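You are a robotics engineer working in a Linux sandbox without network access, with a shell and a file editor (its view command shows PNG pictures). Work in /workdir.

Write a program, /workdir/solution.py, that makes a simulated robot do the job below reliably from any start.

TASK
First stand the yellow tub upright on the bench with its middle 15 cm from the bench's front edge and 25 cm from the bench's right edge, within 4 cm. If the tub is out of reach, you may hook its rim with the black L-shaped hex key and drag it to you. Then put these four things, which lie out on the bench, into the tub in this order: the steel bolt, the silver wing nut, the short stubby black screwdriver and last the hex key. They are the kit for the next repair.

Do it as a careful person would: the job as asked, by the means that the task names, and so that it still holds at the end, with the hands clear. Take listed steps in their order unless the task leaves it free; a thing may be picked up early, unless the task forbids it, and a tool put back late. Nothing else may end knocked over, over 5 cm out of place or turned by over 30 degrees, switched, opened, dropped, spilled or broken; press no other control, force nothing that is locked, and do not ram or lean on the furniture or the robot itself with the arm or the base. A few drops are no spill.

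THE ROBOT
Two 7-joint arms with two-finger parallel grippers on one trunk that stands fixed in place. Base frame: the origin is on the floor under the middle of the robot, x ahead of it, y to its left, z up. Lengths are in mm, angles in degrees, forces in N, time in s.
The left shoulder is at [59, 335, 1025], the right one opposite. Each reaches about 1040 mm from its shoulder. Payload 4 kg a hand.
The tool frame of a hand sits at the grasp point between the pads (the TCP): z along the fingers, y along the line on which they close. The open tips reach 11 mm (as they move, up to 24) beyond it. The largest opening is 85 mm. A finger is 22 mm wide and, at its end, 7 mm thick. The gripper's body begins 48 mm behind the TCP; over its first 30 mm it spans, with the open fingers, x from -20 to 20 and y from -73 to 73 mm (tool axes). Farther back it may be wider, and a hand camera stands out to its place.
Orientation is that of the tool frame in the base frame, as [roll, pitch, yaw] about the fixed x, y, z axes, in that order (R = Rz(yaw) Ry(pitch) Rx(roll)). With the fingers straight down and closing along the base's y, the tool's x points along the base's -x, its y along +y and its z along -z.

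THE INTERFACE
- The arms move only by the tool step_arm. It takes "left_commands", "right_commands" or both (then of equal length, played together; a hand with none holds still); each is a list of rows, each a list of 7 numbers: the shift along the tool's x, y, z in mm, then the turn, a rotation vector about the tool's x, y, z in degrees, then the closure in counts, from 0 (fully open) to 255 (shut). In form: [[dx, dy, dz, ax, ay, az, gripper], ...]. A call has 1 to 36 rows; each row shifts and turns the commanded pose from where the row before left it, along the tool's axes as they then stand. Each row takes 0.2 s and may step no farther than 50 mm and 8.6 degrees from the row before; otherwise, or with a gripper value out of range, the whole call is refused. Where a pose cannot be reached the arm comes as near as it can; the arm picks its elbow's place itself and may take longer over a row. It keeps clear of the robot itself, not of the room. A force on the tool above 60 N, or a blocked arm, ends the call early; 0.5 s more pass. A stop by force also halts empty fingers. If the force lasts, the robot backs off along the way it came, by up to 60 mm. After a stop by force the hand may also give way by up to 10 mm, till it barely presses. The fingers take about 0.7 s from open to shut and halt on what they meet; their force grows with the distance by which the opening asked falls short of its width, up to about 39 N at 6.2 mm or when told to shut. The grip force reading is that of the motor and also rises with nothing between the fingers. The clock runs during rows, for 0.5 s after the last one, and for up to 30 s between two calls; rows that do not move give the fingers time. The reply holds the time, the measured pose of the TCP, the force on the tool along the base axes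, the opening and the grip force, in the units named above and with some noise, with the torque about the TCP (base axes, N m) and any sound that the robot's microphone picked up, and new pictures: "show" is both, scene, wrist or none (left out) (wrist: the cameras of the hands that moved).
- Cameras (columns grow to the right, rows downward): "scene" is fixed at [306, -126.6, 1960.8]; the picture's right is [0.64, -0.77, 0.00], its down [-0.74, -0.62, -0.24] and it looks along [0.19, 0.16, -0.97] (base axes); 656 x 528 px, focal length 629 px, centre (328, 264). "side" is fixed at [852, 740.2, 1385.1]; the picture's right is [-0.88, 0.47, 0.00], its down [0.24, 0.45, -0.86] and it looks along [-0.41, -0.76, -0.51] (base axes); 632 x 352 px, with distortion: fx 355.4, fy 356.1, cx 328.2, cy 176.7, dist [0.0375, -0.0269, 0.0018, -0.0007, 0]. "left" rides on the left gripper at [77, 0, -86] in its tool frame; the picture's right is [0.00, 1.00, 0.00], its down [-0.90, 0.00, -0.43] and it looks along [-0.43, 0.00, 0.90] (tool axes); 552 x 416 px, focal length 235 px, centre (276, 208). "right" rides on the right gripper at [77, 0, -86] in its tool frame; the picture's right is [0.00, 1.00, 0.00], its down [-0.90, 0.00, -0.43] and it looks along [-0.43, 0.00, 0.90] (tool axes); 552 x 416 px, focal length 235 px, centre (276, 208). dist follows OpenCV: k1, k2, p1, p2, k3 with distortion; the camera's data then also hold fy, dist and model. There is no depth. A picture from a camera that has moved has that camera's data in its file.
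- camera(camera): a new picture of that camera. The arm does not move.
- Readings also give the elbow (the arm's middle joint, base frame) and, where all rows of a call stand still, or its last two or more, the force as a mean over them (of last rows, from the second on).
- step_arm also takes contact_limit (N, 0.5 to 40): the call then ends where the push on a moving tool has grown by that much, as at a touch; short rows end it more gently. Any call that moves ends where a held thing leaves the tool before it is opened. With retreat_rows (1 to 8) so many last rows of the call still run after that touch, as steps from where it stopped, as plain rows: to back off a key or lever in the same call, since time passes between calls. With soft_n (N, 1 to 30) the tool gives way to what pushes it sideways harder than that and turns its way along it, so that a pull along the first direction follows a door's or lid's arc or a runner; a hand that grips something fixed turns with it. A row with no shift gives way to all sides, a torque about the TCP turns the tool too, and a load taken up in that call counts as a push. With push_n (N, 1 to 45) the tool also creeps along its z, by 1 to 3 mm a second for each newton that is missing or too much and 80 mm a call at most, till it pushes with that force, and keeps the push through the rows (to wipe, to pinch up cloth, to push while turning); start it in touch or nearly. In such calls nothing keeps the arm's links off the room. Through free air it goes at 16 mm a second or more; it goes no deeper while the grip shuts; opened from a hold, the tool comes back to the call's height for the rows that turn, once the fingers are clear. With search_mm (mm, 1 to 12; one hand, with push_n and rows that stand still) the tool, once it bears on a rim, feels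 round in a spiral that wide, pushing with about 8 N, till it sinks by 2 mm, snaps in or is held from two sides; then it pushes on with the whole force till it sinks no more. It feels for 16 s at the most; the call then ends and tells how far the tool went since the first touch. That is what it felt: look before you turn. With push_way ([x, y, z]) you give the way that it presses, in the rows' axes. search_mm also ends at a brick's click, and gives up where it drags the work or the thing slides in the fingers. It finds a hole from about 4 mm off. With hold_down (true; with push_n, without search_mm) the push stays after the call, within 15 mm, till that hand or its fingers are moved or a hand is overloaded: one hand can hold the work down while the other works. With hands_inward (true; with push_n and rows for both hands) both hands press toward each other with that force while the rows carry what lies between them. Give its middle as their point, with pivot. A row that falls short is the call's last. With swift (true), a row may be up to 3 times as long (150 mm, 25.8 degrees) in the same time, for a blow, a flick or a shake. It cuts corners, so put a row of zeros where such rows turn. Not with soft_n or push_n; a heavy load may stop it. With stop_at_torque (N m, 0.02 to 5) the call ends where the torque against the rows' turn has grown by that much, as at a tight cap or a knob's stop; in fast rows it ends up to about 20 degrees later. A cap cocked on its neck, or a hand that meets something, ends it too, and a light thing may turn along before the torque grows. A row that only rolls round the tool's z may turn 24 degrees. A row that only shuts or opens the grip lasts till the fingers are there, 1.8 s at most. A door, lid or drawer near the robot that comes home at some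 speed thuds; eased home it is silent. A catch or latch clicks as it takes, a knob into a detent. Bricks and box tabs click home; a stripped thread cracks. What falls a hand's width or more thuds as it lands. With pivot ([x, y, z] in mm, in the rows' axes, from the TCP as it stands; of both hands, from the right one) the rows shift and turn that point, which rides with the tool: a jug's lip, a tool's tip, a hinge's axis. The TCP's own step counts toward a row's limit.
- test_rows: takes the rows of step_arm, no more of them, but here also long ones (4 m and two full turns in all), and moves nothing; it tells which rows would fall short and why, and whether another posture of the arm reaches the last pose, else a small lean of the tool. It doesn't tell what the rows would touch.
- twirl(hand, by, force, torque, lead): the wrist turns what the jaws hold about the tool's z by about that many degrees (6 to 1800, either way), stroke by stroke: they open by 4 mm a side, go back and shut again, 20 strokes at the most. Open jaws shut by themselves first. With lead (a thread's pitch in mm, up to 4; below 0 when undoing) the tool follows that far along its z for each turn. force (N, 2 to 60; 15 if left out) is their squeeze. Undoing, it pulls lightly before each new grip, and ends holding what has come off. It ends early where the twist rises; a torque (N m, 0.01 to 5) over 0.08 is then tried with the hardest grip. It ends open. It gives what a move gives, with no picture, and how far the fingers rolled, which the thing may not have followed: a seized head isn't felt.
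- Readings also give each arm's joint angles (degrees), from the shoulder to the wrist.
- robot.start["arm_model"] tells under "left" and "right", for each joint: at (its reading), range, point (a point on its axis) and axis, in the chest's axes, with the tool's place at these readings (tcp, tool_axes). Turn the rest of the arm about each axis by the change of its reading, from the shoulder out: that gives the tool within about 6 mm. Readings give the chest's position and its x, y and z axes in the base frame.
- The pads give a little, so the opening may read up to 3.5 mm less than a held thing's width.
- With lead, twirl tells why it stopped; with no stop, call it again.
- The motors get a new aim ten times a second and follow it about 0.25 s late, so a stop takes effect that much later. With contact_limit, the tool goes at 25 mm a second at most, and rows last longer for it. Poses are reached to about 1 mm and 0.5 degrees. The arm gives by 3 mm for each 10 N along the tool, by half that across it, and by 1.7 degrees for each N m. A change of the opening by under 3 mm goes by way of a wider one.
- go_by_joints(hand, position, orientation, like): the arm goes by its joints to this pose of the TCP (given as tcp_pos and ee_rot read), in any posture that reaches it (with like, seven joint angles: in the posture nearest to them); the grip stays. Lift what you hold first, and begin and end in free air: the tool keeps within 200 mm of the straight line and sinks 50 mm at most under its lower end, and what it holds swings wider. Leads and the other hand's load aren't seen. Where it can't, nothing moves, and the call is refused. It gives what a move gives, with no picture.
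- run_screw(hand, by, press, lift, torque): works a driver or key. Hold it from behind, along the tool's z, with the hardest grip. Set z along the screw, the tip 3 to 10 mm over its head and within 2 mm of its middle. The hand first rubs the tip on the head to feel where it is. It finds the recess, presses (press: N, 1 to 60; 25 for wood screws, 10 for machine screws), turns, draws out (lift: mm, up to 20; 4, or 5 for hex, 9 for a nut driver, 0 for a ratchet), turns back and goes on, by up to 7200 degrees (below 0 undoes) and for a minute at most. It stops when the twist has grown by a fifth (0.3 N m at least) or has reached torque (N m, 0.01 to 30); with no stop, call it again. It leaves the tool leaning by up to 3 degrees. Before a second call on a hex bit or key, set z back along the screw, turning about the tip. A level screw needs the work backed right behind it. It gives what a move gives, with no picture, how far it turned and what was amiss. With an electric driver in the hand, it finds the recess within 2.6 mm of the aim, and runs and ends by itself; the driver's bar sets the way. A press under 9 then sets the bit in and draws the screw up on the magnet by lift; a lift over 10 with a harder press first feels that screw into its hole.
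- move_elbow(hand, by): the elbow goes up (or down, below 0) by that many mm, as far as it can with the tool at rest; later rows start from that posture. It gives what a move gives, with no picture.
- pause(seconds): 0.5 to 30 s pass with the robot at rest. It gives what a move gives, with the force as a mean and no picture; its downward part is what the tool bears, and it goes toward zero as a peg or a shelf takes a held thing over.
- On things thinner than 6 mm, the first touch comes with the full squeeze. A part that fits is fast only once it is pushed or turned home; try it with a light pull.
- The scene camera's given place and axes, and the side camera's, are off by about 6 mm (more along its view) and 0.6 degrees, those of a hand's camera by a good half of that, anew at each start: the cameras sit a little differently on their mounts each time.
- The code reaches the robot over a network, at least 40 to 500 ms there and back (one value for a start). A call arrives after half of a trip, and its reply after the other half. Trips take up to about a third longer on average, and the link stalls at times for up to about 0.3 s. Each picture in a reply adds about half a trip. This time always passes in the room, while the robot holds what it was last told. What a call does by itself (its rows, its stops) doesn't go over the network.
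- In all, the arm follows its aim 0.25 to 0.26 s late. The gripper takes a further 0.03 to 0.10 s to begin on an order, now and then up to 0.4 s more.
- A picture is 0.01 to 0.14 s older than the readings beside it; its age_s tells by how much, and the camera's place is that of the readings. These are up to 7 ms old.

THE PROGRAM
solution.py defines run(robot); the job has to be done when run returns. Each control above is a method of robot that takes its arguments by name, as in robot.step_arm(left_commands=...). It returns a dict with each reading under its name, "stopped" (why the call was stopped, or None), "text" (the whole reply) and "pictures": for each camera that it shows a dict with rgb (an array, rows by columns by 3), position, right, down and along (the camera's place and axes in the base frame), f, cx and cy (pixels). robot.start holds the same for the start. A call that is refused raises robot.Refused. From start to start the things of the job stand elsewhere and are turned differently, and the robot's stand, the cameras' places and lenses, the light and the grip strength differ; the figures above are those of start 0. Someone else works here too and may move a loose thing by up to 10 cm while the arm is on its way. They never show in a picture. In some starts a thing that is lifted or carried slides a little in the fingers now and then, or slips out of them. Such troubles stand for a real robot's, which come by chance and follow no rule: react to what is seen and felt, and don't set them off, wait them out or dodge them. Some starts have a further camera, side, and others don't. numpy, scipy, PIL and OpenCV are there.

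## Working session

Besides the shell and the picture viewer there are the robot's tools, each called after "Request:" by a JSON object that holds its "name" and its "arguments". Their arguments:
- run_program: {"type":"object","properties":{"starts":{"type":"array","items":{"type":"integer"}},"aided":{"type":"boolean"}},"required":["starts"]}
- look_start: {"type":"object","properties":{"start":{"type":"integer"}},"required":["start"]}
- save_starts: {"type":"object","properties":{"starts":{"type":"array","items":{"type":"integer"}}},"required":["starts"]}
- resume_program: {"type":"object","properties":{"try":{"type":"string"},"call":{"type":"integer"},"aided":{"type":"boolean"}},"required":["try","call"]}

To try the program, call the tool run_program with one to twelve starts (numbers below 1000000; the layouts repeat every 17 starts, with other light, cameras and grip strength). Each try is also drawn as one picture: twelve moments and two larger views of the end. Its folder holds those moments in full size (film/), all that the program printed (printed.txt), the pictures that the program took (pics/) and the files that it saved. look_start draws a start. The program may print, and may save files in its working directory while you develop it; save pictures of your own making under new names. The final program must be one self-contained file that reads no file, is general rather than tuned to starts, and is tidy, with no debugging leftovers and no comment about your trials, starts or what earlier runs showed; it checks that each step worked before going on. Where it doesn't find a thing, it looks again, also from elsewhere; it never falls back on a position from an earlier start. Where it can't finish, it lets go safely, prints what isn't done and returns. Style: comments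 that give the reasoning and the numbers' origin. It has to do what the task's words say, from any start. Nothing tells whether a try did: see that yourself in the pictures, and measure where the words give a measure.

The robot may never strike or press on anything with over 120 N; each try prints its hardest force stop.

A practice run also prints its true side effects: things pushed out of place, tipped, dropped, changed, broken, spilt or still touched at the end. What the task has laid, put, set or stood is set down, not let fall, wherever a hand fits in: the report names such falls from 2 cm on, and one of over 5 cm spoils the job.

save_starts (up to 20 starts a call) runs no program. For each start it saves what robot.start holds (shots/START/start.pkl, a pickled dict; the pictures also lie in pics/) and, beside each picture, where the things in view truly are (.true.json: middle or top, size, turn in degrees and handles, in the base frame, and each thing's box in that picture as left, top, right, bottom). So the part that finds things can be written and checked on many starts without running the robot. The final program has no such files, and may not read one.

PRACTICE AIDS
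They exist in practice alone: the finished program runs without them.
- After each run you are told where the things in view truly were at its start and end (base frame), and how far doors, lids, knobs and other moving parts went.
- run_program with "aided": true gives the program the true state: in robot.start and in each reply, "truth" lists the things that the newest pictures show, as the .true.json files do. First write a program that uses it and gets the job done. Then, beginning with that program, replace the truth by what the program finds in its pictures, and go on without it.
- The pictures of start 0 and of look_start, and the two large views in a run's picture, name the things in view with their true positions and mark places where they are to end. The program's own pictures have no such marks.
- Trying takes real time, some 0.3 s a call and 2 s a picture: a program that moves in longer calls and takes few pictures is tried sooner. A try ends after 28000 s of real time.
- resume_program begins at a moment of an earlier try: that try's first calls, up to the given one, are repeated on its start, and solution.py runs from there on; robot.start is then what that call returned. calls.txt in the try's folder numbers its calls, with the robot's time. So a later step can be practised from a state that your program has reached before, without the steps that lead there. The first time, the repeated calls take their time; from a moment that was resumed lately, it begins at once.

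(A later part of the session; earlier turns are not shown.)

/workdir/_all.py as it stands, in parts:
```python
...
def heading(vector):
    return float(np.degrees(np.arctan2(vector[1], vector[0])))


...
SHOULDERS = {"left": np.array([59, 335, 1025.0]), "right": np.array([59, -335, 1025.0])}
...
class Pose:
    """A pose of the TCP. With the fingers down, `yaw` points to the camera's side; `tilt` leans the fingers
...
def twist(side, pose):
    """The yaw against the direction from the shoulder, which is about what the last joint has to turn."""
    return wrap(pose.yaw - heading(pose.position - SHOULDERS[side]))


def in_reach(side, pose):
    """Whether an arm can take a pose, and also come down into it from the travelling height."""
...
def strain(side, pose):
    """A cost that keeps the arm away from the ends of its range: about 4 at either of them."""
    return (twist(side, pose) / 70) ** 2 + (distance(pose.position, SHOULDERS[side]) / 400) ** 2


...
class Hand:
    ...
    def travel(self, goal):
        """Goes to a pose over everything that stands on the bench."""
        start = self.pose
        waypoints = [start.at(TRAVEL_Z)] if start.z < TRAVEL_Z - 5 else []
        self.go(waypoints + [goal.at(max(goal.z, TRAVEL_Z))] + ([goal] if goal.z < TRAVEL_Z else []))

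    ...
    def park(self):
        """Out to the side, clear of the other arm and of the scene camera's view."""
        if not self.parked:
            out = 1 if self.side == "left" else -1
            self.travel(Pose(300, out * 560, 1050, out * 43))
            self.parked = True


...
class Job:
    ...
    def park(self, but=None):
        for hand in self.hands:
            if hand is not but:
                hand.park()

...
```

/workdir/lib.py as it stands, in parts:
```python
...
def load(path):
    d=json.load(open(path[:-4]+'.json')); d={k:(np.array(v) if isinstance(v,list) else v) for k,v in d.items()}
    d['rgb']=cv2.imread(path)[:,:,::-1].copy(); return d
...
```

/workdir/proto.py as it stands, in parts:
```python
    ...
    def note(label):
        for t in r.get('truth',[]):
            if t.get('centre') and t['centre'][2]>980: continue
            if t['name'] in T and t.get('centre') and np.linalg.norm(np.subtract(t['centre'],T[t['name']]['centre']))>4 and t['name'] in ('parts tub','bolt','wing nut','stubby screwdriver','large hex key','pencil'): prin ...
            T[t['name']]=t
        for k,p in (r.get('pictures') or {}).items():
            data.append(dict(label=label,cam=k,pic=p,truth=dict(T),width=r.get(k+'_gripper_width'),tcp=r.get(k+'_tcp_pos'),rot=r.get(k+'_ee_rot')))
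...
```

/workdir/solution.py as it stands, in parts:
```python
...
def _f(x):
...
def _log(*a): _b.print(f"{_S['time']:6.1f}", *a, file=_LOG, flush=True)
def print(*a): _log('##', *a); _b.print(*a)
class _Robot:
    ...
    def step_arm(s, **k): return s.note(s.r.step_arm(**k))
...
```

```bash
cd /workdir; cat src/f_relief.py src/g_plans.py
```

```text
# ---------------------------------------------------------------------------------------------- what is in the way
# Heights above the bench top are kept in cells of 2 mm. One picture cannot tell a height, so each thing is given
# that of the tallest thing of its breadth on this bench.

MAP = lattice(np.arange(-200, 1200, 2), np.arange(-1000, 1000, 2))
HEIGHT_BY_BREADTH = ((0, 18), (18, 34), (44, 105))  # bolt, screwdriver and fan
CABINET = 600  # from the front edge; the drawers hang over the bench from 620 on


def cells(points):
    """The numbers of the map's cells under points."""
    column, row = np.moveaxis(np.rint((np.asarray(points)[..., :2] - MAP[0, 0]) / 2).astype(int), -1, 0)
    return row * MAP.shape[1] + column


def heights_of(mask, step):
    return np.max([grow(shrink(mask, breadth / 2 / step), (breadth / 2 + 2) / step) * np.float32(height)
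                   for breadth, height in HEIGHT_BY_BREADTH], 0)


def note_clutter(clutter, view, bench, centre, half):
    """Enters into a map what a view shows round a centre, the tub excepted."""
    patch = Patch(view, bench, np.round(centre / 2) * 2, half, 6, 2)
    # Stains and shadows are soft and at most 45 % darker than the bench, while things are sharp, dark or coloured.
    thin_dark = cv2.morphologyEx(patch.shade, cv2.MORPH_BLACKHAT, disc(3))
    thin_bright = cv2.morphologyEx(patch.shade, cv2.MORPH_TOPHAT, disc(3))
    seen = shrink(patch.usable, 4)
    foreign = ((thin_dark > 0.3) | (thin_bright > 0.3) | (patch.shade < -0.6) | (patch.tint > 0.1)) & seen
    foreign = shrink(grow(foreign, 3), 3)  # highlights leave holes
    labels, _ = ndimage.label(foreign)
    foreign &= np.bincount(labels.ravel())[labels] > 20  # specks are marks in the bench top; the nut has 50 cells
    clutter.put(cells(patch.points[seen]), heights_of(foreign, 2)[seen], mode="clip")


def without(clutter, kind, thing):
    """A map with a thing and its blurred rim taken out."""
    near = np.abs(MAP - thing.xy).max(-1) < 90
    cleared = clutter.copy()
    cleared[near] *= body_gap(kind, thing.to_local(MAP[near])) > 8
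    return cleared


def with_tub(clutter, tub, contents):
    """A map with the tub in it. Its walls are drawn 3 mm thicker each way, for the errors of camera and arm."""
    near = np.abs(MAP - tub.xy).max(-1) < 100
    points = tub.to_local(MAP[near])
    column, row = np.clip(np.rint(points - TUB_CELLS[0, 0]), 0, np.array(contents.shape[::-1]) - 1).astype(int).T
    floor = TUB_FLOOR + heights_of(contents, 1)[row, column]
    notch = (points[:, 0] > 0) & (np.abs(points[:, 1]) < NOTCH_HALF_WIDTH - 3)
    inside = (np.abs(points) < TUB_INSIDE - 3).all(1) & (points[:, 0] > LEDGE + 3 - TUB_INSIDE[0])
    tub_heights = np.where(inside, floor, np.where(notch, NOTCH_HEIGHT, TUB_HEIGHT))
    heights = clutter.copy()
    heights[near] = np.where((np.abs(points) < TUB_OUTSIDE + 3).all(1), tub_heights, clutter[near])
    return heights


def lowest_z(heights, places, yaw, offsets):
    """How far down the TCP can go at each place before one of the points that ride with it meets something."""
    offsets = Frame(0, 0, yaw).to_base(offsets)
    under = cells(np.atleast_2d(places))[:, None] + cells(offsets + (*MAP[0, 0], 0))
    return BENCH_Z + (heights.take(under, mode="clip") - offsets[:, 2].astype(np.float32)).max(1)


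# ---------------------------------------------------------------------------------------------- plans
# Costs are roughly in mm of height from which a thing would be let go, so that they can be added.

TUB_GRIPS = ([Grip(x, y, 0, 3, abs(x) / 25) for x in range(-50, 51, 25) for y in (-47.5, 47.5)]
             + [Grip(x, y, 90, 3, 4) for x in (-77, 77) for y in (-20, 0, 20)])
TUB_OPENING = 36
LET_GO = 9  # by how much the fingers open to let a thing go
HIGHEST_RELEASE = 40  # of a thing's underside: on top of the screwdriver, and no higher than the notch


@dataclass(frozen=True, eq=False)
class Plan:
    cost: float
    hand: Hand
    grasp: Pose
    opening: float
    load: Load
    release: Pose = None


def viewpoint(side, target, span):
    """The least strained pose that shows a point from a distance, with its cost; None if it is out of reach.

    The point is seen 12 degrees off the fingers' direction, where it is in the middle of what they leave free.
    """
    sight = CAMERA + span * np.array([-np.sin(np.radians(12)), 0, np.cos(np.radians(12))])
    options = []
    for turn, tilt in itertools.product((0, -60, 60, -120, 120), (12, 0, 20, 28, 36, 44, 52)):
        pose = Pose(0, 0, 0, heading(target - SHOULDERS[side]) + turn, tilt).with_point_at(sight, target)
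        pose = pose.at(max(pose.z, TRAVEL_Z))
        if in_reach(side, pose):
            options.append((strain(side, pose) + abs(tilt - 12) / 4, pose))
    return min(options, key=lambda option: option[0], default=None)


def can_carry(hand, start, end):
    return all(in_reach(hand.side, pose) for pose in hand.between(start, end, 40, level=True))


def tub_grasps(hands, tub, heights):
    """Ways to pinch a wall of the tub, the best first. Leaning within the wall's plane adds up to 240 mm of reach."""
    bottom = tub.to_base(box(np.linspace(-79, 79, 21), np.linspace(-49, 49, 13), [BENCH_Z]))
    plans = []
    for hand, grip, turn, tilt in itertools.product(hands, TUB_GRIPS, (0, 180), range(-50, 51, 10)):
        top = NOTCH_HEIGHT if grip.x > TUB_INSIDE[0] else TUB_HEIGHT
        # With the pads' middle 22 mm under the rim, the wall can slide some way and still be held.
        aim = (*tub.to_base([grip.x, grip.y]), BENCH_Z + top - 22)
        pose = Pose(0, 0, 0, tub.yaw + grip.angle + turn, tilt).with_point_at((0, 0, tip_reach(0) - 18), aim)
        if in_reach(hand.side, pose):
            free_z = lowest_z(heights, pose.position, pose.yaw, pose.leaning(hand_points(TUB_OPENING)))[0] + 3
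            short = max(free_z - pose.z, 0)
            if short < 16:
                pose = pose.at(pose.z + short)
                cost = grip.cost + abs(tilt) / 8 + short / 4 + strain(hand.side, pose)
                plans.append(Plan(cost, hand, pose, TUB_OPENING, Load.of(bottom, pose, grip.width)))
    return sorted(plans, key=lambda plan: plan.cost)


def tub_places(bench, clutter, things):
    """For each turn of the tub its best free place at the goal, as (cost, frame).

    The task leaves the turn free. It is used, with up to 20 mm of the tolerance, to leave the fingers room round
    the `things` (points) that are still to be picked up: 65 mm, which is half of the hand's breadth at the rim.
    """
    footprint = box(np.linspace(-85, 85, 43), np.linspace(-55, 55, 28), [0])
    shifts = lattice(np.arange(-20, 21, 5), np.arange(-20, 21, 5)).reshape(-1, 2)
    shifts = shifts[np.linalg.norm(shifts, axis=1) <= 20]
    middles = bench.to_base(GOAL + shifts)
    places = []
    for yaw in bench.yaw + np.arange(0, 360, 10):
        free = lowest_z(clutter, middles, yaw, footprint) <= BENCH_Z
        beyond = np.abs(Frame(0, 0, yaw).to_local(things[:, :2] - middles[:, None])) - TUB_OUTSIDE
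        room = np.linalg.norm(np.maximum(beyond, 0), axis=-1).min(1, initial=65)
        costs = np.where(free, np.linalg.norm(shifts, axis=1) / 5 + (65 - room) / 2, np.inf)
        if free.any():
            places.append((costs.min(), Frame(*middles[costs.argmin()], yaw)))
    return places


def plan_tub(grasps, tub, places):
    """The best pair of grasp and place that one hand can join; None if there is none."""
    plans = []
    for plan, (cost, place) in itertools.product(grasps[:30], places):
        x, y = place.to_base(tub.to_local(plan.grasp.frame.xy))
        release = replace(plan.grasp, x=x, y=y, yaw=plan.grasp.yaw + place.yaw - tub.yaw)
        cost += plan.cost + strain(plan.hand.side, release) + abs(wrap(place.yaw - tub.yaw)) / 90
        plans.append(replace(plan, cost=cost, release=release))
    plans.sort(key=lambda plan: plan.cost)
    return next((plan for plan in plans if can_carry(plan.hand, plan.grasp, plan.release)), None)


def thing_grasps(hands, kind, thing, heights):
    """Ways to take a thing from the bench without touching anything else, the best first."""
    points = thing.to_base(underside(kind))
    leans = itertools.product((0, -12, 12, -25, 25, -38, 38), (0, -12, 12, -25, 25))
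    plans = []
    for hand, grip, turn, (tilt, roll) in itertools.product(hands, kind.grips, (0, 180), list(leans)):
        # A tilted pad has only one corner down at the thing, so the aim shifts toward that corner.
        pose = Pose(0, 0, 0, thing.yaw + thing.flip * grip.angle + turn, tilt, roll)
        pose = pose.with_point_at((-0.18 * tilt, 0, tip_reach(grip.width)), (*thing.to_base([grip.x, grip.y]), 0))
        pads = np.vstack([pad_box(grip.width, side) for side in (-1, 1)])
        pose = pose.at(BENCH_Z + kind.tips[0] - pose.leaning(pads)[:, 2].min())
        upper_pad = kind.tips[0] + (grip.width + 7.5) * abs(np.sin(np.radians(roll)))
        if upper_pad > kind.tips[1] or not in_reach(hand.side, pose):
            continue
        for spare, tightness in ((20, 0), (11, 5)):
            opening = grip.width + spare
            swept = box(np.linspace(-11, 11, 7), np.linspace(-opening / 2, opening / 2, 9), [tip_reach(opening)])
            offsets = pose.leaning(np.vstack([hand_points(opening), swept]))
            short = max(lowest_z(heights, pose.position, pose.yaw, offsets)[0] - pose.z, 0)
            if upper_pad + short <= kind.tips[1]:
                grasp = pose.at(pose.z + short)
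                cost = grip.cost + tightness + abs(tilt) / 6 + abs(roll) / 3 + strain(hand.side, pose)
                plans.append(Plan(cost, hand, grasp, opening, Load.of(points, grasp, grip.width)))
                break
    return sorted(plans, key=lambda plan: plan.cost)


def with_release(plan, kind, tub, heights):
    """The plan completed by the place and turn at which the thing gets lowest into the tub, if there is any."""
    places = MAP[::2, ::2][np.abs(MAP[::2, ::2] - tub.xy).max(-1) < 90]
    places = places[(np.abs(tub.to_local(places)) < TUB_INSIDE - 8).all(1)]
    hand = plan.grasp.leaning(hand_points(plan.load.width + LET_GO))
    options = []
    for yaw in tub.yaw + np.arange(0, 360, 10):
        load_z = lowest_z(heights, places, yaw, plan.load.points)
        fits = load_z < plan.load.rest_z + HIGHEST_RELEASE
        if fits.any():
            z = np.maximum(load_z[fits], lowest_z(heights, places[fits], yaw, hand))
            x, y = tub.to_local(places[fits] + Frame(0, 0, yaw).to_base(plan.load.points[:, :2].mean(0))).T
            costs = z - plan.load.rest_z + np.hypot(x - kind.home[0], np.abs(y) - kind.home[1]) / 4
            best = costs.argmin()
            release = Pose(*places[fits][best], z[best], yaw, plan.grasp.tilt, plan.grasp.roll)
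            if release.z < plan.load.rest_z + HIGHEST_RELEASE:
                options.append((plan.cost + costs[best] + strain(plan.hand.side, release), release))
    for cost, release in sorted(options, key=lambda option: option[0]):
        if can_carry(plan.hand, plan.grasp, release):
            return replace(plan, cost=cost, release=release)
    return replace(plan, cost=plan.cost + 1000)


def free_spot(hand, bench, heights):
    """A pose that lays a hand's load on the bench with room all round, as near to the goal as that allows."""
    start, goal = hand.pose, bench.to_base(GOAL)
    spots = bench.to_base(lattice(np.arange(80, 400, 15), np.arange(80, 700, 15))).reshape(-1, 2)
    spots = sorted((spot for spot in spots if distance(spot, goal) > 190), key=lambda spot: distance(spot, goal))
    for room in (50, 20):
        roomy = cv2.dilate(heights, disc(room / 2))
        for spot in spots:
            yaw = heading(spot - SHOULDERS[hand.side][:2]) + twist(hand.side, start)
            pose = Pose(*spot, hand.load.rest_z, yaw, start.tilt, start.roll)
            if lowest_z(roomy, spot, yaw, hand.load.points)[0] < pose.z + 1 and can_carry(hand, start, pose):
                return pose
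    return start.at(hand.load.rest_z)
```

```bash
cd /workdir; cat src/h_job.py; cat harness.txt build.py sum2.py
```

```text
# ---------------------------------------------------------------------------------------------- the job

# Points in the bench's frame to look down on. The first two show both edges; the later ones also the things.
CORNER_LOOKS = ((130, 110), (330, 130))
FIRST_SURVEY = list(itertools.product((150, 370), (350,))) + [(370, 600), (150, 600)]
WIDE_SURVEY = [(x, y) for y in (30, 240, 460, 680, 900) for x in (60, 250, 440)]
FAR, CLOSE = 330, 235  # the camera's distance for a survey, and the least that keeps the hand at travelling height


class Job:
    def __init__(self, robot):
        self.robot = robot
        self.hands = [Hand(robot, side) for side in SHOULDERS]
        self.bench = self.tub = None
        self.scene_offset = np.zeros(3)
        self.clutter = np.zeros(MAP.shape[:2], np.float32)
        self.contents = np.zeros(TUB_CELLS.shape[:2], bool)
        self.leads = {kind: [] for kind in KIT}  # (likeness, frame) of what may be each thing, the best first
        self.to_pack = list(KIT)
        self.on_its_way = False  # whether the next thing has been lifted since the last look into the tub
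        self.over_tub = False  # whether it was over the tub when it left the fingers
        self.failed_grasps = []
        self.tub_stands = False

    @property
    def heights(self):
        """The map with the tub and the drawers in it."""
        heights = with_tub(self.clutter, self.tub, self.contents)
        heights[self.bench.to_local(MAP)[..., 0] > CABINET] = 400
        return heights

    def park(self, but=None):
        for hand in self.hands:
            if hand is not but:
                hand.park()

    # ------------------------------------------------------------------ looking

    def scene(self):
        view = View(self.robot.camera(camera="scene")["pictures"]["scene"], [TRUNK_PLATE])
        view.eye += self.scene_offset
        return view

    def look_at(self, place, height, span):
        """A view of a place from the hand that suits it best, or None if neither can get there."""
        options = [(viewpoint(hand.side, at_z(place, BENCH_Z + height), span), hand) for hand in self.hands]
        options = [(found[0] + 2 * hand.parked, found[1], hand) for found, hand in options if found]
        if not options:
            return None
        _, pose, hand = min(options, key=lambda option: option[0])
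        self.park(but=hand)
        hand.travel(pose)
        hand.open_to(OPEN)
        view = hand.look()
        if self.bench:
            note_clutter(self.clutter, view, self.bench, place, 0.6 * span)
        return view

    def spot_tub(self):
        """The tub as the scene camera sees it. If the parked hands hide it, they go farther back."""
        self.park()
        tub, misfit = fit_tub(self.scene())
        if misfit > 6:
            for hand in self.hands:
                hand.go([replace(hand.pose, x=60, y=hand.pose.y * 1.3, yaw=hand.pose.yaw * 2)])
            tub, misfit = fit_tub(self.scene())
        if tub is None:
            raise Unfinished("the tub is nowhere to be seen")
        return tub

    def find_bench(self):
        """The scene camera suggests corners, and a hand's camera tells which one is real and where exactly."""
        self.tub = self.spot_tub()
        checked = []
        for guess in guess_corners(self.scene(), self.tub.xy):
            places = guess.to_base(CORNER_LOOKS)
            views = [self.look_at(place, 0, FAR) for place in places]
            if all(views):
                checked.append((*refine_corner(views, guess), views, places))
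                if checked[-1][1] > 120:  # other edges at the bench's height add up to 100 mm at most
                    break
        bench, support, views, places = max(checked, key=lambda check: check[1], default=(None, 0, [], []))
        if support < 60:
            raise Setback("the bench's edges are not clear")
        self.bench = bench
        for view, place in zip(views, places):
            note_clutter(self.clutter, view, bench, place, 0.6 * FAR)
            self.note_leads(view, place, KIT)

    def note_leads(self, view, place, kinds):
        for kind in kinds:
            kept = []
            for lead in sorted(self.leads[kind] + sightings(view, self.bench, kind, place, 170, 2),
                               key=lambda lead: -lead[0]):
                # Washers and gears lie at the back, out of the hands' reach; 0.3 is less than any true likeness.
                in_range = self.bench.to_local(lead[1].xy)[0] < CABINET - 70
                if lead[0] > 0.3 and in_range and all(distance(lead[1].xy, other.xy) > 50 for _, other in kept):
                    kept.append(lead)
            self.leads[kind] = kept[:4]

    def survey(self, points, kinds):
        for place in self.bench.to_base(points):
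            view = self.look_at(place, 0, FAR)
            if view:
                self.note_leads(view, place, kinds)

    def look_into_tub(self):
        """Measures the tub's frame and its contents from above its middle, following it if it was moved."""
        for _ in range(4):
            view = self.look_at(self.tub.xy, TUB_HEIGHT / 2, CLOSE + 15)
            if view is None:
                raise Unfinished("the tub is out of reach")
            tub, misfit = fit_tub(view)
            if tub is None:
                self.tub = self.spot_tub()
            elif distance(tub.xy, self.tub.xy) > 30:
                self.tub = tub
            else:
                self.tub = with_notch_ahead(view, tub)
                self.contents = tub_contents(view, self.tub)
                return misfit
        raise Setback("the tub was not found where it was expected")

    def examine(self, kind, place):
        """The best match for a thing round a place, seen from right above it: (likeness, frame)."""
        for _ in range(3):
            view = self.look_at(place, kind.plane, CLOSE)
            if view is None:
                return 0, None
            (score, thing), = sightings(view, self.bench, kind, place, 120)
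            if distance(thing.xy, place) < 35 or score < kind.sure - 0.2:
                break
            place = thing.xy
        (score, thing), = sightings(view, self.bench, kind, thing.xy, 5, like=thing)
        return score, replace(thing, yaw=wing_direction(view, thing)) if kind is NUT else thing

    def find(self, kind):
        """A thing's frame, or None. If none of the leads is surely it, the whole bench is searched afresh."""
        doubtful = []
        for afresh in (False, True):
            if afresh:
                self.survey(WIDE_SURVEY, [kind])
            while self.leads[kind]:
                score, thing = self.examine(kind, self.leads[kind].pop(0)[1].xy)
                if score > kind.sure:
                    self.leads[kind].insert(0, (score, thing))
                    return thing
                doubtful.append((score, thing))
        # A poor match is worth a try, since the width between the fingers will tell before anything is lifted.
        score, thing = max(doubtful, key=lambda lead: lead[0], default=(0, None))
        return thing if score > kind.sure - 0.15 else None

    # ------------------------------------------------------------------ handling

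    def untried(self, plans):
        """Grasps in order of cost, with those like one that has failed put back."""
        def repeats(grasp):
            return sum(distance(grasp.position, failed.position) < 12 and abs(wrap(grasp.yaw - failed.yaw)) < 30
                       for failed in self.failed_grasps)

        return sorted((replace(plan, cost=plan.cost + 6 * repeats(plan.grasp)) for plan in plans),
                      key=lambda plan: plan.cost)

    def approach(self, plan, z):
        """Comes down on a grasp as far as z. The opening is set high up, and the lowering stops at a touch."""
        self.park(but=plan.hand)
        plan.hand.travel(plan.grasp.at(TRAVEL_Z))
        plan.hand.open_to(plan.opening)
        self.failed_grasps.append(plan.grasp)
        if plan.hand.lower(plan.grasp.at(z)) > 4:
            raise Setback("the fingers met something on the way down")

    def carry(self, hand, goal, heights, clearance):
        """Takes the load to above a pose, as low as the way allows, so that it does not fall far if it slips."""
        start = hand.pose
        path = [start, *hand.between(start, goal.at(start.z), 20, level=True)]
        heights = cv2.dilate(heights, disc(7))  # the arm cuts corners by up to 14 mm
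        offsets = np.vstack([hand.load.points, start.leaning(hand_points(hand.load.width))])
        zs = [lowest_z(heights, pose.position, pose.yaw, offsets)[0] for pose in path]
        zs = np.maximum(ndimage.maximum_filter1d(zs, 3), hand.load.rest_z + 10) + clearance
        hand.go([start.at(zs[0])], step=12)
        hand.go([pose.at(z) for pose, z in zip(path, zs)], step=25)

    def set_down(self, hand, release, highest):
        """Lowers the load until it is borne, and lets go unless the TCP is then still above `highest`."""
        # A load that has sagged in the fingers touches early, and a second push of 3 N turns it back.
        if hand.lower(release.at(release.z - 3)) > 13:
            hand.lower(release.at(release.z - 3))
        if hand.pose.z > highest:
            raise Setback("the load met something before it was low enough")
        hand.open_to(max(hand.width + LET_GO, 14))
        hand.withdraw()

    def lay_aside(self, hand):
        """Puts the thing in a hand back on the bench, to be taken afresh."""
        heights = self.heights
        release = free_spot(hand, self.bench, heights)
        self.carry(hand, release, heights, 12)
        self.set_down(hand, release, np.inf)

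    def move_tub(self):
        """Stands the tub at its goal, first clearing a kit thing away if that leaves no room for it."""
        seen = [(kind, self.leads[kind][0][1]) for kind in self.to_pack if self.leads[kind]]
        things = np.vstack([np.empty((0, 3))] + [thing.to_base(underside(kind)) for kind, thing in seen])
        places = tub_places(self.bench, self.clutter, things)
        if not places:
            kind, thing = min(seen, key=lambda lead: distance(lead[1].xy, self.bench.to_base(GOAL)),
                              default=(None, None))
            if kind is None or distance(thing.xy, self.bench.to_base(GOAL)) > 150:
                raise Unfinished("something that is not of the kit lies at the tub's place")
            return self.fetch(kind, into_tub=False)
        plan = plan_tub(self.untried(tub_grasps(self.hands, self.tub, self.heights)), self.tub, places)
        if plan is None:
            raise Unfinished("no hand can take the tub to its place")
        hand = plan.hand
        self.approach(plan, plan.grasp.z)
        if tub_has_moved(hand.look(), self.tub, 6):
            raise Setback("the tub is no longer where it was")
        hand.grip(plan.load)
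        self.failed_grasps.pop()
        grasped = plan.grasp.frame.to_local(self.tub.xy), self.tub.yaw - plan.grasp.yaw
        try:
            self.carry(hand, plan.release, self.clutter, 22)  # it hangs askew by 8 mm and may slide
            self.set_down(hand, plan.release, np.inf)
        finally:
            self.tub = Frame(*hand.pose.frame.to_base(grasped[0]), hand.pose.yaw + grasped[1])

    def plan_fetch(self, kind, thing, clutter):
        """The best of the likeliest grasps once the way into the tub is counted in; None if there is no grasp."""
        heights = np.maximum(with_tub(clutter, self.tub, self.contents), 400 * (self.heights == 400))
        grasps = self.untried(thing_grasps(self.hands, kind, thing, heights))
        return min((with_release(plan, kind, self.tub, heights) for plan in grasps[:8]),
                   key=lambda plan: plan.cost, default=None)

    def fetch(self, kind, into_tub=True):
        """Takes a thing from the bench and sets it down in the tub, or else at a place that suits that better."""
        thing = self.find(kind)
        if thing is None:
            raise Unfinished(f"the {kind.name} is nowhere to be seen")
        self.clutter = without(self.clutter, kind, thing)
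        plan = self.plan_fetch(kind, thing, self.clutter)
        if plan is None:
            raise Unfinished(f"there is no room for the fingers at the {kind.name}")
        hand = plan.hand
        self.approach(plan, plan.grasp.z + 25)
        view = hand.look()
        (here, _), = sightings(view, self.bench, kind, thing.xy, 5, like=thing)
        (nearby, _), = sightings(view, self.bench, kind, thing.xy, 100, like=thing)
        if here < max(0.25, 0.75 * nearby):
            raise Setback(f"the {kind.name} is no longer where it was")
        if hand.lower(plan.grasp.at(plan.grasp.z - 1)) > kind.tips[1] - kind.tips[0] + 2:
            raise Setback("the fingers met something on the way down")
        hand.grip(plan.load)
        self.failed_grasps.pop()
        self.on_its_way = True
        try:
            if tub_has_moved(self.scene(), self.tub, 25):
                hand.open_to(plan.opening)
                raise Setback("the tub is no longer where it was")
            if into_tub and plan.release:
                self.carry(hand, plan.release, self.heights, 12)
                if tub_has_moved(hand.look(), self.tub, 6):
                    raise Setback("the tub is no longer where it was")
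                self.set_down(hand, plan.release, plan.load.rest_z + HIGHEST_RELEASE + 8)
        finally:
            if hand.load:
                self.lay_aside(hand)
            self.leads[kind].insert(0, (1, hand.pose.frame))

    # ------------------------------------------------------------------ the loop

    def step(self):
        """Looks at the tub, does the first thing that is still open, and tells whether all is done."""
        if self.bench is None:
            self.find_bench()
            self.survey(FIRST_SURVEY, KIT)
            spotted = self.tub
            self.look_into_tub()
            self.scene_offset[:2] = self.tub.xy - spotted.xy
        else:
            covered = self.contents.sum()
            self.look_into_tub()
            if self.on_its_way and self.contents.sum() - covered > self.to_pack[0].area:
                print(f"The {self.to_pack.pop(0).name} is in the tub.")
            self.on_its_way = False
        self.tub_stands = distance(self.tub.xy, self.bench.to_base(GOAL)) < GOAL_SLACK
        if not self.tub_stands:
            self.move_tub()
        elif self.to_pack:
            self.fetch(self.to_pack[0])
        else:
            self.park()
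            return not tub_has_moved(self.scene(), self.tub, 25)
        return False

    def let_go(self):
        """Frees and raises the hands. A load that is still held is lowered until it is borne."""
        for hand in self.hands:
            if hand.load:
                self.set_down(hand, hand.pose.at(hand.load.rest_z), np.inf)
            if hand.width < 5:
                hand.open_to(14)
            hand.withdraw()

    def run(self):
        for _ in range(30):  # six steps are needed; the rest is for setbacks
            try:
                self.let_go()
                if self.step():
                    return
            except Setback as setback:
                print(f"Looking again, because {setback}.")
        raise Unfinished("there were too many setbacks")


def run(robot):
    job = Job(robot)
    try:
        job.run()
        print("The tub stands at its place with the kit in it.")
    except (Unfinished, robot.Refused) as reason:
        open_steps = ["standing the tub"] * (not job.tub_stands) + [f"packing the {kind.name}" for kind in job.to_pack]
        print(f"Not done, because {reason}: {', '.join(open_steps) or 'the last check'}.")
        for finish in (job.let_go, job.park):
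            try:
                finish()
            except (Setback, robot.Refused) as setback:
                print(f"While clearing the hands, {setback}.")


# ================================================================ development harness (not in the final file)
import pickle as _pk, time as _t, traceback as _tb, builtins as _b
_LOG = open('log.txt', 'w'); _DATA = []; _S = dict(time=0, truth={}, label='', r=None)
_WATCH = ('parts tub', 'bolt', 'wing nut', 'stubby screwdriver', 'large hex key', 'pencil', 'fan plug', 'marker')
def _f(x):
    if isinstance(x, (float, np.floating)): return f'{x:.2f}' if abs(x) < 2 else f'{x:.0f}' if abs(x) > 30 else f'{x:.1f}'
    if isinstance(x, Kind): return x.name
    if isinstance(x, Hand): return x.side
    if isinstance(x, Frame): return f'F({x.x:.0f},{x.y:.0f},{wrap(x.yaw):.0f}{",m" if x.flip<0 else ""})'
    if isinstance(x, Pose): return f'P({x.x:.0f},{x.y:.0f},{x.z:.1f}|{wrap(x.yaw):.0f},{x.tilt:.0f},{x.roll:.0f})'
    if isinstance(x, Plan): return f'Plan({x.cost:.1f} {x.hand.side} {_f(x.grasp)} open {x.opening} w {x.load.width} -> {_f(x.release)})'
    if isinstance(x, Load): return f'Load({x.width})'
    if isinstance(x, np.ndarray): return _f(x.tolist()) if x.size < 5 else '.'
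    if isinstance(x, (list, tuple)): return '[' + ' '.join(map(_f, x)) + ']' if len(x) < 6 else f'[{len(x)}]'
    if x is None or isinstance(x, (int, str, bool, np.bool_, np.integer)): return str(x)
    return '.'
def _log(*a): _b.print(f"{_S['time']:6.1f}", *a, file=_LOG, flush=True)
def print(*a): _log('##', *a); _b.print(*a)
class _Robot:
    def __init__(s, r): s.r = r; s.start = r.start; s.Refused = r.Refused; s.note(r.start)
    def note(s, r):
        _S['time'] = r.get('time', _S['time']); T = _S['truth']
        for t in r.get('truth', []) or []:
            if not t.get('centre') or t['centre'][2] > 980: continue
            o = T.get(t['name'])
            if t['name'] in _WATCH and (o is None or np.linalg.norm(np.subtract(t['centre'], o['centre'])) > 2.5 or abs(wrap(t.get('yaw', 0) - o.get('yaw', 0))) > 4):
                _log('      TRUTH', t['name'], [int(c) for c in t['centre']], t.get('yaw'), 'tilt', t.get('tilt'), t.get('foot_top_z'))
                T[t['name']] = t
            elif o is None or t['name'] not in _WATCH: T[t['name']] = t
            _S.setdefault('now', {})[t['name']] = t
        _S.setdefault('last', {}).update({k: v for k, v in r.items() if k.startswith(('left_', 'right_'))}); L = _S['last']
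        for k, p in (r.get('pictures') or {}).items():
            if k != 'side': _DATA.append(dict(label=_S['label'], time=_S['time'], cam=k, pic=p, truth=dict(_S.get('now', {})), width=L.get(k + '_gripper_width'), tcp=L.get(k + '_tcp_pos'), rot=L.get(k + '_ee_rot')))
        extra = [l for l in r['text'].split('\n') if l and not l.startswith(('time', 'left_', 'right_', 'chest', 'left joints', 'right joints', 'pictures', 'taken'))]
        if extra and r is not s.start: _log('      REPLY', [e[:150] if 'changed by as much' not in e else 'touch' for e in extra])
        return r
    def camera(s, **k):
        r = s.note(s.r.camera(**k)); _log('      pic', len(_DATA) - 1, k['camera']); return r
    def step_arm(s, **k): return s.note(s.r.step_arm(**k))
def _wrap(owner, name, before=False):
    fn = owner[name] if isinstance(owner, dict) else getattr(owner, name)
    def w(*a, **k):
        args = ' '.join(x for x in map(_f, a) if x != '.')
        if before: _log(name, args); old = _S['label']; _S['label'] = name + ' ' + args[:12]
        try: r = fn(*a, **k)
        finally:
            if before: _S['label'] = old
        more = ''
        if name == 'look_into_tub': more = f'{_f(a[0].tub)} area {a[0].contents.sum()}'
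        if name in ('grip', 'lower', 'carry', 'set_down'): h = a[0] if isinstance(a[0], Hand) else a[1]; more = f'{_f(h.pose)} w {h.width} F {h.reading[h.side+"_wrist_force"]}'
        if name == 'examine' and r[1] is not None:
            t = _S.get('now', {}).get({'screwdriver': 'stubby screwdriver', 'hex key': 'large hex key'}.get(a[1].name, a[1].name))
            if t:
                c = r[1].to_base([0, 17.5]) if a[1] is KEY else r[1].xy; m = 1 if a[1].turns == 360 else 2
                more = f"ERR {a[1].name} {_f(Frame(*t['centre'][:2], t['yaw']).to_local(c))} {wrap(m * (r[1].yaw - t['yaw'])) / m:.0f} tilt {t['tilt']}"
        if name == 'look_into_tub' and 'parts tub' in _S.get('now', {}):
            t = _S['now']['parts tub']; more += f" ERR {distance(t['centre'], a[0].tub.xy):.1f} {wrap(a[0].tub.yaw + 90 - t['yaw']):.0f} at {_f(a[0].bench.to_local(a[0].tub.xy))}"
        if name == 'tub_has_moved':
            o = tub_outline(a[0]); more = f'n {len(o)} ' + (_f(np.percentile(overshoot(a[0], o, a[1]), [10, 50, 90])) if len(o) else '')
        if name == 'survey':
            for k, v in a[0].leads.items(): _log('      leads', k.name, _f(v))
        _log('  ' + name, '' if before else args, '=>', _f(r), more); return r
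    if isinstance(owner, dict): owner[name] = w
    else: setattr(owner, name, w)
for _n in ('fit_tub', 'refine_corner', 'guess_corners', 'plan_tub', 'tub_has_moved', 'free_spot'): _wrap(globals(), _n)
for _n in ('look_into_tub', 'examine', 'survey', 'move_tub', 'fetch', 'set_down', 'lay_aside'): _wrap(Job, _n, True)
for _n in ('plan_fetch', 'carry'): _wrap(Job, _n)
for _n in ('lower', 'grip'): _wrap(Hand, _n)
_sg = sightings
def sightings(view, bench, kind, centre, half, count=1, like=None):
    r = _sg(view, bench, kind, centre, half, count, like)
    if count == 1: _log('      sight', kind.name, half, _f(r[0]))
    return r
_lk = Hand.look
def _look(s):
    v = _lk(s); _DATA[-1]['offset'] = s.offset; return v
Hand.look = _look
_run = run
def run(robot):
    t0 = _t.time()
    #HOOK
    try: _run(_Robot(robot))
    except Exception: _log(_tb.format_exc()); raise
    finally:
        _log('real', _t.time() - t0, 'cpu', _t.process_time()); _pk.dump(_DATA, open('data.pkl', 'wb'))
import glob,sys
s=''.join(open(f).read() for f in sorted(glob.glob('/workdir/src/*.py')))
if sys.argv[1]=='dev':
    h=open('/workdir/harness.txt').read()
    if len(sys.argv)>2: h=h.replace('_run = run',open(sys.argv[2]).read()+'\n_run = run')
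    s+=h
open('/workdir/solution.py','w').write(s); compile(s,'solution.py','exec'); print(len(s.splitlines()),'lines')
import sys,re
for run in sys.argv[1:]:
    L=open(run+'/log.txt').read().split('\n'); print('=====',run,[l for l in L if 'real' in l][-1:])
    line=''
    for i,l in enumerate(L):
        t=l[:6].strip(); b=l[7:].strip(); o=None
        if b.startswith('refine_corner'): o='corner '+b.split('=>')[1].strip()
        elif b.startswith('leads'): o=b.split()[1][:4]+' '+'/'.join(re.findall(r'\[(\d\.\d+) ',b)[:2])
        elif b.startswith('look_into_tub  =>'):
            m=re.match(r'look_into_tub  => (\S+) \S+ area (\d+)(.*)',b); o=f'tub(mis {m[1]} A{m[2]}{m[3]})'
        elif b.startswith('examine  =>'): o='ex '+re.sub(r'F\(.*?\)\]| tilt 0','',b[13:])
        elif b.startswith(('plan_fetch','plan_tub')):
            m=re.search(r'Plan\((\S+) (\w)\w+ P\(.*?,.*?,(.*?)\|.*?,(.*?),(.*?)\) open (\S+) w (\S+) -> (?:P\(.*?,.*?,(.*?)\||None)',b)
            o='plan None' if not m else f'plan {m[1]} {m[2]} lean {m[4]},{m[5]} w{m[7]}/{m[6]} dz {"None" if m[8] is None else round(float(m[8])-float(m[3]))}'
        elif b.startswith('sight') and ' 100 [' in b: o='low '+re.search(r'\[(\S+)',L[i-1])[1]+'/'+re.search(r'\[(\S+)',b)[1]
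        elif b.startswith('tub_has_moved'): o='mv '+(b.split()[-1].strip(']'))
        elif b.startswith('grip'): o='grip '+re.search(r' w (\S+)',b)[1]
        elif b.startswith('lower') and float(b.split('=>')[1].split()[0])>2: o='low@'+b.split('=>')[1].split()[0]
        elif b.startswith('REPLY') and "['touch']" not in b: o='!!'+b[8:130] if line.count('!!')<3 else None
        elif b.startswith('##'): o=b.replace('Looking again, because','') if 'is in the tub' not in b else 'IN'
        elif b.startswith(('fetch ','move_tub','lay_aside')) and '=>' not in b: print(line); line=t+' '+b.upper()+':'
        elif 'Traceback' in l: o='\n'.join(L[i:])
        if o: line+=' '+o+';'
    print(line)
```

```bash
cd /workdir; ls runs | tail -8; python3 sum2.py runs/011_start10; cat pk.py; cat dev.py; grep -n "REPLY" runs/011_start10/log.txt | grep -v touch | head -12
```

```text
009_start1
010_start0
011_start10
011_start14
011_start15
011_start16
011_start6
011_start9
===== runs/011_start10 [' 684.3 real 1125.1991324424744 cpu 82.12705134']
 corner [F(406,-302,1) 108]; corner [F(417,-690,-2) 17.6]; corner [F(422,-653,-4) 43]; corner [F(464,-657,-0) 59]; bolt 0.54/0.52; wing 0.88/0.51; scre 0.71/0.58; hex 0.86/0.58; tub(mis 0.96 A177 ERR 0.7 1 at [379 82]);
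92.6 MOVE_TUB: plan 8.0 r lean 0,0 w3/36 dz 0; mv 0.78; grip 3.2; low@36; low@36; tub(mis 0.78 A0 ERR 1.3 1 at [148 245]);
120.5 FETCH BOLT: ex 0.53  ERR bolt [380 -4.1] 83; ex 0.52  ERR bolt [-2.6 -0.35] -1; ex 0.43  ERR bolt [8.0 16.0] -1; ex 0.41  ERR bolt [10.0 289] -31; bolt 0.64/0.62; wing 0.88/0.51; scre 0.71/0.58; hex 0.86/0.58; ex 0.53  ERR bolt [-2.0 0.16] -1; ex 0.46  ERR bolt [32 -245] 84; ex 0.50  ERR bolt [401 334] 83; ex 0.49  ERR bolt [292 260] 60; plan 13.1 l lean 0,0 w10/30 dz 4; low 0.22/0.67; ##  the bolt is no longer where it was.; tub(mis 1.22 A0 ERR 1.3 0 at [150 244]);
256.3 FETCH BOLT: bolt 0.62/0.61; wing 0.88/0.51; scre 0.71/0.58; hex 0.86/0.58; ex 0.52  ERR bolt [-1.51 0.10] -1; ex 0.48  ERR bolt [33 -245] 84; ex 0.53  ERR bolt [402 358] 83; ex 0.52  ERR bolt [363 -4.9] 83; plan 13.5 r lean 0,0 w10/30 dz 3; low 0.37/0.51; ##  the bolt is no longer where it was.; tub(mis 0.85 A0 ERR 1.2 1 at [148 245]);
387.5 FETCH BOLT: bolt 0.63/0.61; wing 0.88/0.51; scre 0.71/0.58; hex 0.86/0.58; ex 0.52  ERR bolt [-2.5 0.22] -1; ex 0.51  ERR bolt [31 -248] 83; ex 0.51  ERR bolt [401 332] 83; ex 0.51  ERR bolt [422 360] 83; plan 21.4 l lean 12,0 w10/21 dz 4; low 0.38/0.45; grip 9.5; mv 3.3; mv 3.5; low@3.1; tub(mis 1.17 A572 ERR 1.8 0 at [151 246]); IN;
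516.0 FETCH WING NUT: ex 0.82  ERR wing nut [-0.24 -1.30] 1; plan 19.1 l lean 0,0 w12.5/32.5 dz 4; low 0.66/0.66; grip 12.2; mv 5.4; mv 0.79; low@2.2; tub(mis 1.20 A842 ERR 1.7 0 at [151 247]); IN;
551.7 FETCH SCREWDRIVER: ex 0.75  ERR screwdriver [1.92 1.19] -0; plan 29.2 r lean -12,0 w6/26 dz 8; low 0.66/0.66; grip 6.3; mv 5.5; mv 0.63; tub(mis 0.77 A2704 ERR 1.5 0 at [150 247]); IN;
600.0 FETCH HEX KEY: ex 0.94  ERR hex key [0.84 -0.49] 0; plan 32.6 l lean 0,0 w8.5/28.5 dz 22; low 0.87/0.87; grip 8.8; mv 3.4; !!left hand out of reach, approached as far as the arm can: row 13 (row 13: joint 1 at its end (1 is at the shoulder); short;
631.2 LAY_ASIDE LEFT: low@3.4; ##  the left arm did not reach its pose.; !!left hand out of reach, approached as far as the arm can: row 5 (row 5: joint 1 at its end (1 is at the shoulder); short b; ##  the left arm did not reach its pose.; !!left hand out of reach, approached as far as the arm can: row 1 (row 1: joint 1 at its end (1 is at the shoulder); short b; ##  the left arm did not reach its pose.; !!left hand out of reach, approached as far as the arm can: row 1 (row 1: joint 1 at its end (1 is at the shoulder); short b; ##  the left arm did not reach its pose.; ##  the left arm did not reach its pose.; ##  the left arm did not reach its pose.; ##  the left arm did not reach its pose.; ##  the left arm did not reach its pose.; ##  the left arm did not reach its pose.; ##  the left arm did not reach its pose.; ##  the left arm did not reach its pose.; ##  the left arm did not reach its pose.; ##  the left arm did not reach its pose.; ##  the left arm did not reach its pose.; ##  the left arm did not reach its pose.; ##  the left arm did not reach its pose.; ##  the left arm did not reach its pose.; ##  the left arm did not reach its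 pose.; ##  the left arm did not reach its pose.; ##  the left arm did not reach its pose.; ##  the left arm did not reach its pose.; ##  the left arm did not reach its pose.; ##  the left arm did not reach its pose.; ##  the left arm did not reach its pose.; ## Not done, because there were too many setbacks: packing the hex key.;
import sys,pickle,cv2,numpy as np
out,n,sc=sys.argv[1],int(sys.argv[2]),float(sys.argv[3]); ims=[]
for a in sys.argv[4:]:
    run,idx=a.split(':'); D=pickle.load(open('runs/'+run+'/data.pkl','rb'))
    for i in map(int,idx.split(',')):
        im=cv2.resize(D[i]['pic']['rgb'][:,:,::-1],(int(552*sc),int(416*sc)),interpolation=cv2.INTER_AREA)
        cv2.putText(im,f"{run.split('start')[-1]}:{i} {D[i]['label']}",(5,16),0,0.5,(0,0,255),1); ims.append(im)
while len(ims)%n: ims.append(ims[0]*0)
cv2.imwrite(out,np.vstack([np.hstack(ims[i:i+n]) for i in range(0,len(ims),n)]))
import glob,pickle,json,numpy as np,cv2,time,sys,re
import lib
_src=''.join(open(f).read() for f in sorted(glob.glob('/workdir/src/*.py')))
open('/workdir/_all.py','w').write(_src)
exec(compile(_src,'/workdir/_all.py','exec'))
def shot(s):
    d=pickle.load(open(f'/workdir/shots/{s}/start.pkl','rb')); th={}
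    for f in glob.glob(f'/workdir/shots/{s}/pics/*.true.json'):
        for t in json.load(open(f))['things']:
            if t.get('centre') and t['centre'][2]>980: continue
            th.setdefault(t['name'],t)
    return d,th
CORNERS=[(310,-300)]*3+[(360,-300)]*2+[(410,-300),(410,-250),(360,-350),(360,-350),(360,-300),(410,-300),(310,-300),(360,-350),(410,-300),(360,-250),(360,-350),(78,-502)]
def true_bench(s): return Frame(*CORNERS[s%17],-45 if s%17==16 else 0)
def tool_of(d):
    R=Rotation.from_euler('xyz',d['rot'],degrees=True); p=np.array(d['tcp'])
    return lambda q: R.apply(np.array(q,float))+p
def view_of(d,off=None):
    if d['cam']=='scene': return View(d['pic'],covers=[TRUNK_PLATE])
    if d['rot'] is None: return View(d['pic'])
    t=tool_of(d)
    return View(d['pic'],[t(c) for c in finger_covers(d['width'])],d['offset'] if 'offset' in d else (0,0,0) if off is None else off[d['start'],d['cam']])
NAMES={'bolt':'bolt','wing nut':'wing nut','screwdriver':'stubby screwdriver','hex key':'large hex key'}
def true_frame(kind,th):
    t=th.get(NAMES[kind.name])
    if t is None: return None
    f=Frame(*t['centre'][:2],t['yaw'])
    if kind is KEY:
        side=int(np.sign((np.array(t['handles'][0][:2])-t['centre'][:2])@unit(t['yaw']+90)))
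        f=Frame(*f.to_base([0,17.5*side]),t['yaw'],-side)
    return f
354: 631.2       REPLY ['left hand out of reach, approached as far as the arm can: row 13 (row 13: joint 1 at its end (1 is at the shoulder); short by 6.0 mm and 4.0 degrees)']
367: 643.2       REPLY ['left hand out of reach, approached as far as the arm can: row 5 (row 5: joint 1 at its end (1 is at the shoulder); short by 22.0 mm and 3.0 degrees)']
370: 644.0       REPLY ['left hand out of reach, approached as far as the arm can: row 1 (row 1: joint 1 at its end (1 is at the shoulder); short by 22.0 mm and 3.0 degrees)']
373: 644.9       REPLY ['left hand out of reach, approached as far as the arm can: row 1 (row 1: joint 1 at its end (1 is at the shoulder); short by 21.0 mm and 3.0 degrees)']
376: 645.8       REPLY ['left hand out of reach, approached as far as the arm can: row 1 (row 1: joint 1 at its end (1 is at the shoulder); short by 19.0 mm and 2.0 degrees)']
379: 646.6       REPLY ['left hand out of reach, approached as far as the arm can: row 1 (row 1: joint 1 at its end (1 is at the shoulder); short by 20.0 mm and 2.0 degrees)']
382: 647.5       REPLY ['left hand out of reach, approached as far as the arm can: row 1 (row 1: joint 1 at its end (1 is at the shoulder); short by 19.0 mm and 2.0 degrees)']
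385: 648.3       REPLY ['left hand out of reach, approached as far as the arm can: row 1 (row 1: joint 1 at its end (1 is at the shoulder); short by 18.0 mm and 2.0 degrees)']
388: 649.1       REPLY ['left hand out of reach, approached as far as the arm can: row 1 (row 1: joint 1 at its end (1 is at the shoulder); short by 18.0 mm and 2.0 degrees)']
391: 650.0       REPLY ['left hand out of reach, approached as far as the arm can: row 1 (row 1: joint 1 at its end (1 is at the shoulder); short by 17.0 mm and 2.0 degrees)']
394: 650.8       REPLY ['left hand out of reach, approached as far as the arm can: row 1 (row 1: joint 1 at its end (1 is at the shoulder); short by 16.0 mm and 2.0 degrees)']
397: 651.7       REPLY ['left hand out of reach, approached as far as the arm can: row 1 (row 1: joint 1 at its end (1 is at the shoulder); short by 16.0 mm and 2.0 degrees)']
```

```bash
cd /workdir; ls runs/011_start10; tail -30 runs/011_start10/calls.txt | cut -c1-200; python3 - <<'E'
import pickle,numpy as np
s=pickle.load(open('shots/0/start.pkl','rb'))
for side in ('left','right'):
    m=s['arm_model'][side]
    print(side, type(m))
    print(m)
E
```

```text
calls.txt
data.pkl
film
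film.png
log.txt
pics
printed.txt
solution.py
368 655.9 s step_arm
369 656.7 s step_arm
370 657.6 s step_arm
371 658.4 s step_arm
372 659.3 s step_arm
373 660.1 s step_arm
374 661.0 s step_arm
375 661.8 s step_arm
376 662.6 s step_arm
377 663.5 s step_arm
378 664.4 s step_arm
379 665.2 s step_arm
380 666.0 s step_arm
381 666.9 s step_arm
382 667.7 s step_arm
383 668.6 s step_arm
384 669.4 s step_arm
385 670.3 s step_arm
386 671.1 s step_arm
387 672.0 s step_arm
388 672.8 s step_arm
389 673.7 s step_arm
390 674.5 s step_arm
391 675.4 s step_arm
392 676.2 s step_arm
393 677.0 s step_arm
394 677.9 s step_arm
395 678.7 s step_arm
396 683.0 s step_arm
397 684.3 s step_arm
left <class 'dict'>
{'at': [-10.41, 17.68, -47.64, 81.1, 12.97, 86.77, 143.43], 'range': [[-175.0, 175.0], [-126.0, 126.0], [-175.0, 175.0], [2.0, 145.0], [-175.0, 175.0], [-117.0, 117.0], [-175.0, 175.0]], 'point': [[60.0, 330.0, -128.4], [59.0, 335.3, 0.0], [120.7, 353.1, 200.4], [179.9, 359.6, 402.3], [343.5, 230.6, 392.3], [428.3, 167.4, 386.5], [428.4, 167.1, 219.1]], 'axis': [[0.0, 0.0, -1.0], [-0.1808, 0.9835, 0.0], [0.2988, 0.0549, 0.9527], [0.5706, 0.7899, -0.2245], [0.8019, -0.5949, -0.0548], [0.5958, 0.8032, -0.0003], [0.001, -0.0012, -1.0]], 'slides': [False, False, False, False, False, False, False], 'tcp': [428.5, 166.9, 77.0], 'tool_axes': [[-1.0, -0.0001, -0.001], [-0.0001, 1.0, -0.0012], [0.001, -0.0012, -1.0]]}
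right <class 'dict'>
{'at': [-15.65, 4.82, 30.38, 80.29, -2.45, 95.55, -134.29], 'range': [[-175.0, 175.0], [-126.0, 126.0], [-175.0, 175.0], [2.0, 145.0], [-175.0, 175.0], [-117.0, 117.0], [-175.0, 175.0]], 'point': [[60.0, -330.0, -128.4], [58.6, -335.2, 0.0], [73.8, -346.1, 209.6], [95.4, -346.4, 419.0], [244.9, -490.5, 438.9], [318.6, -565.8, 449.1], [318.8, -565.7, 281.7]], 'axis': [[0.0, 0.0, 1.0], [0.2698, 0.9629, 0.0], [-0.0809, 0.0227, -0.9965], [0.718, 0.6947, -0.0425], [-0.695, 0.7124, -0.0967], [0.7158, 0.6983, 0.0], [-0.0001, 0.0, 1.0]], 'slides': [False, False, False, False, False, False, False], 'tcp': [318.8, -565.7, 139.6], 'tool_axes': [[-1.0, 0.0, -0.0001], [0.0, 1.0, 0.0], [0.0001, 0.0, -1.0]]}
```

```bash
cd /workdir; python3 - <<'E'
s=open('harness.txt').read()
s=s.replace("""    def step_arm(s, **k): return s.note(s.r.step_arm(**k))
""","""    def step_arm(s, **k):
        r = s.note(s.r.step_arm(**k))
        for side in ('left', 'right'):
            j = r[side + '_joint angles']
            if side + '_commands' in k and (_S.get('joints') or abs(j[2]) > 70 or abs(j[0]) > 130): _log('      JOINTS', side, [int(a) for a in j], [int(a) for a in r[side + '_tcp_pos']], [int(a) for a in r[side + '_elbow']])
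        return r
    def go_by_joints(s, **k):
        r = s.note(s.r.go_by_joints(**k)); _log('      GO_BY_JOINTS', k['hand'], [int(a) for a in k['like']], '->', [int(a) for a in r[k['hand'] + '_joint angles']], [int(a) for a in r[k['hand'] + '_tcp_pos']]); return r
    def test_rows(s, **k): return s.r.test_rows(**k)
    def move_elbow(s, **k): return s.note(s.r.move_elbow(**k))
""")
open('harness.txt','w').write(s)
E
cat > hook_j.py <<'E'
def run(robot):
    _S['joints'] = True
    hands = [Hand(robot, side) for side in SHOULDERS]
    for h in hands: h.park()
    rng = np.random.default_rng(int(robot.start['left_tcp_pos'][0]))
    for h in hands:
        out = 1 if h.side == 'left' else -1
        for i in range(22):
            while True:
                p = Pose(rng.uniform(350, 800), rng.uniform(-300, 500) * out, 940, rng.uniform(-180, 180), rng.choice([0, 0, 12, -12, 25]))
                if in_reach(h.side, p) and strain(h.side, p) < 5: break
            _log('goal', _f(p), 'twist', int(twist(h.side, p)), 'head', int(heading(p.position - SHOULDERS[h.side])))
            try: h.travel(p)
            except Setback as e: _log('SETBACK', e)
            if i % 4 == 3:
                try: h.park()
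                except Setback as e: _log('SETBACK', e)
        try: h.park()
        except Setback as e: _log('SETBACK', e)
        r = robot.go_by_joints(hand=h.side, position=list(h.reading[h.side + '_tcp_pos']), orientation=list(h.reading[h.side + '_ee_rot']), like=[-43, 0, 0, 90, 0, 90, 0])
        _log(r['text'])
E
python3 build.py dev hook_j.py
```

```text
1413 lines
```

Request:
{"name": "run_program", "arguments": {"starts": [10], "aided": true}}

```text
start 10: the program ran to its end; ended at 293 s after 102 calls; force stops 0; side effects: none; picture: runs/012_start10/film.png
truly, at the start (base frame, mm): parts tub middle [784.0, -215.0, 835.0], turned 176.0 degrees; bolt middle [776.0, 287.0, 809.0], turned -173.0 degrees; wing nut middle [521.0, 271.0, 810.0], turned 137.0 degrees; stubby screwdriver middle [454.0, -240.0, 816.0], turned -103.0 degrees; large hex key middle [640.0, 135.0, 804.0], turned -138.0 degrees
truly, at the end (base frame, mm): parts tub middle [784.0, -215.0, 835.0], turned 176.0 degrees; bolt middle [776.0, 287.0, 809.0], turned -173.0 degrees; wing nut middle [521.0, 271.0, 810.0], turned 137.0 degrees; stubby screwdriver middle [454.0, -240.0, 816.0], turned -103.0 degrees; large hex key middle [640.0, 135.0, 804.0], turned -138.0 degrees
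truly, parts that move: fan lock ring turns from 0 (shut) to 360 (open) degrees: 360 at the start, 360 to 360 on the way, 360 at the end; heater lock ring turns from 0 (shut) to 360 (open) degrees: 0 at the start, 0 to 0 on the way, 0 at the end; sensor housing slides from 0 (shut) to 0 (open) mm: 0 at the start, 0 to 0 on the way, 0 at the end; fan rotor turns from 0 (shut) to 360 (open) degrees: -0 at the start, -0 to -0 on the way, -0 at the end
```

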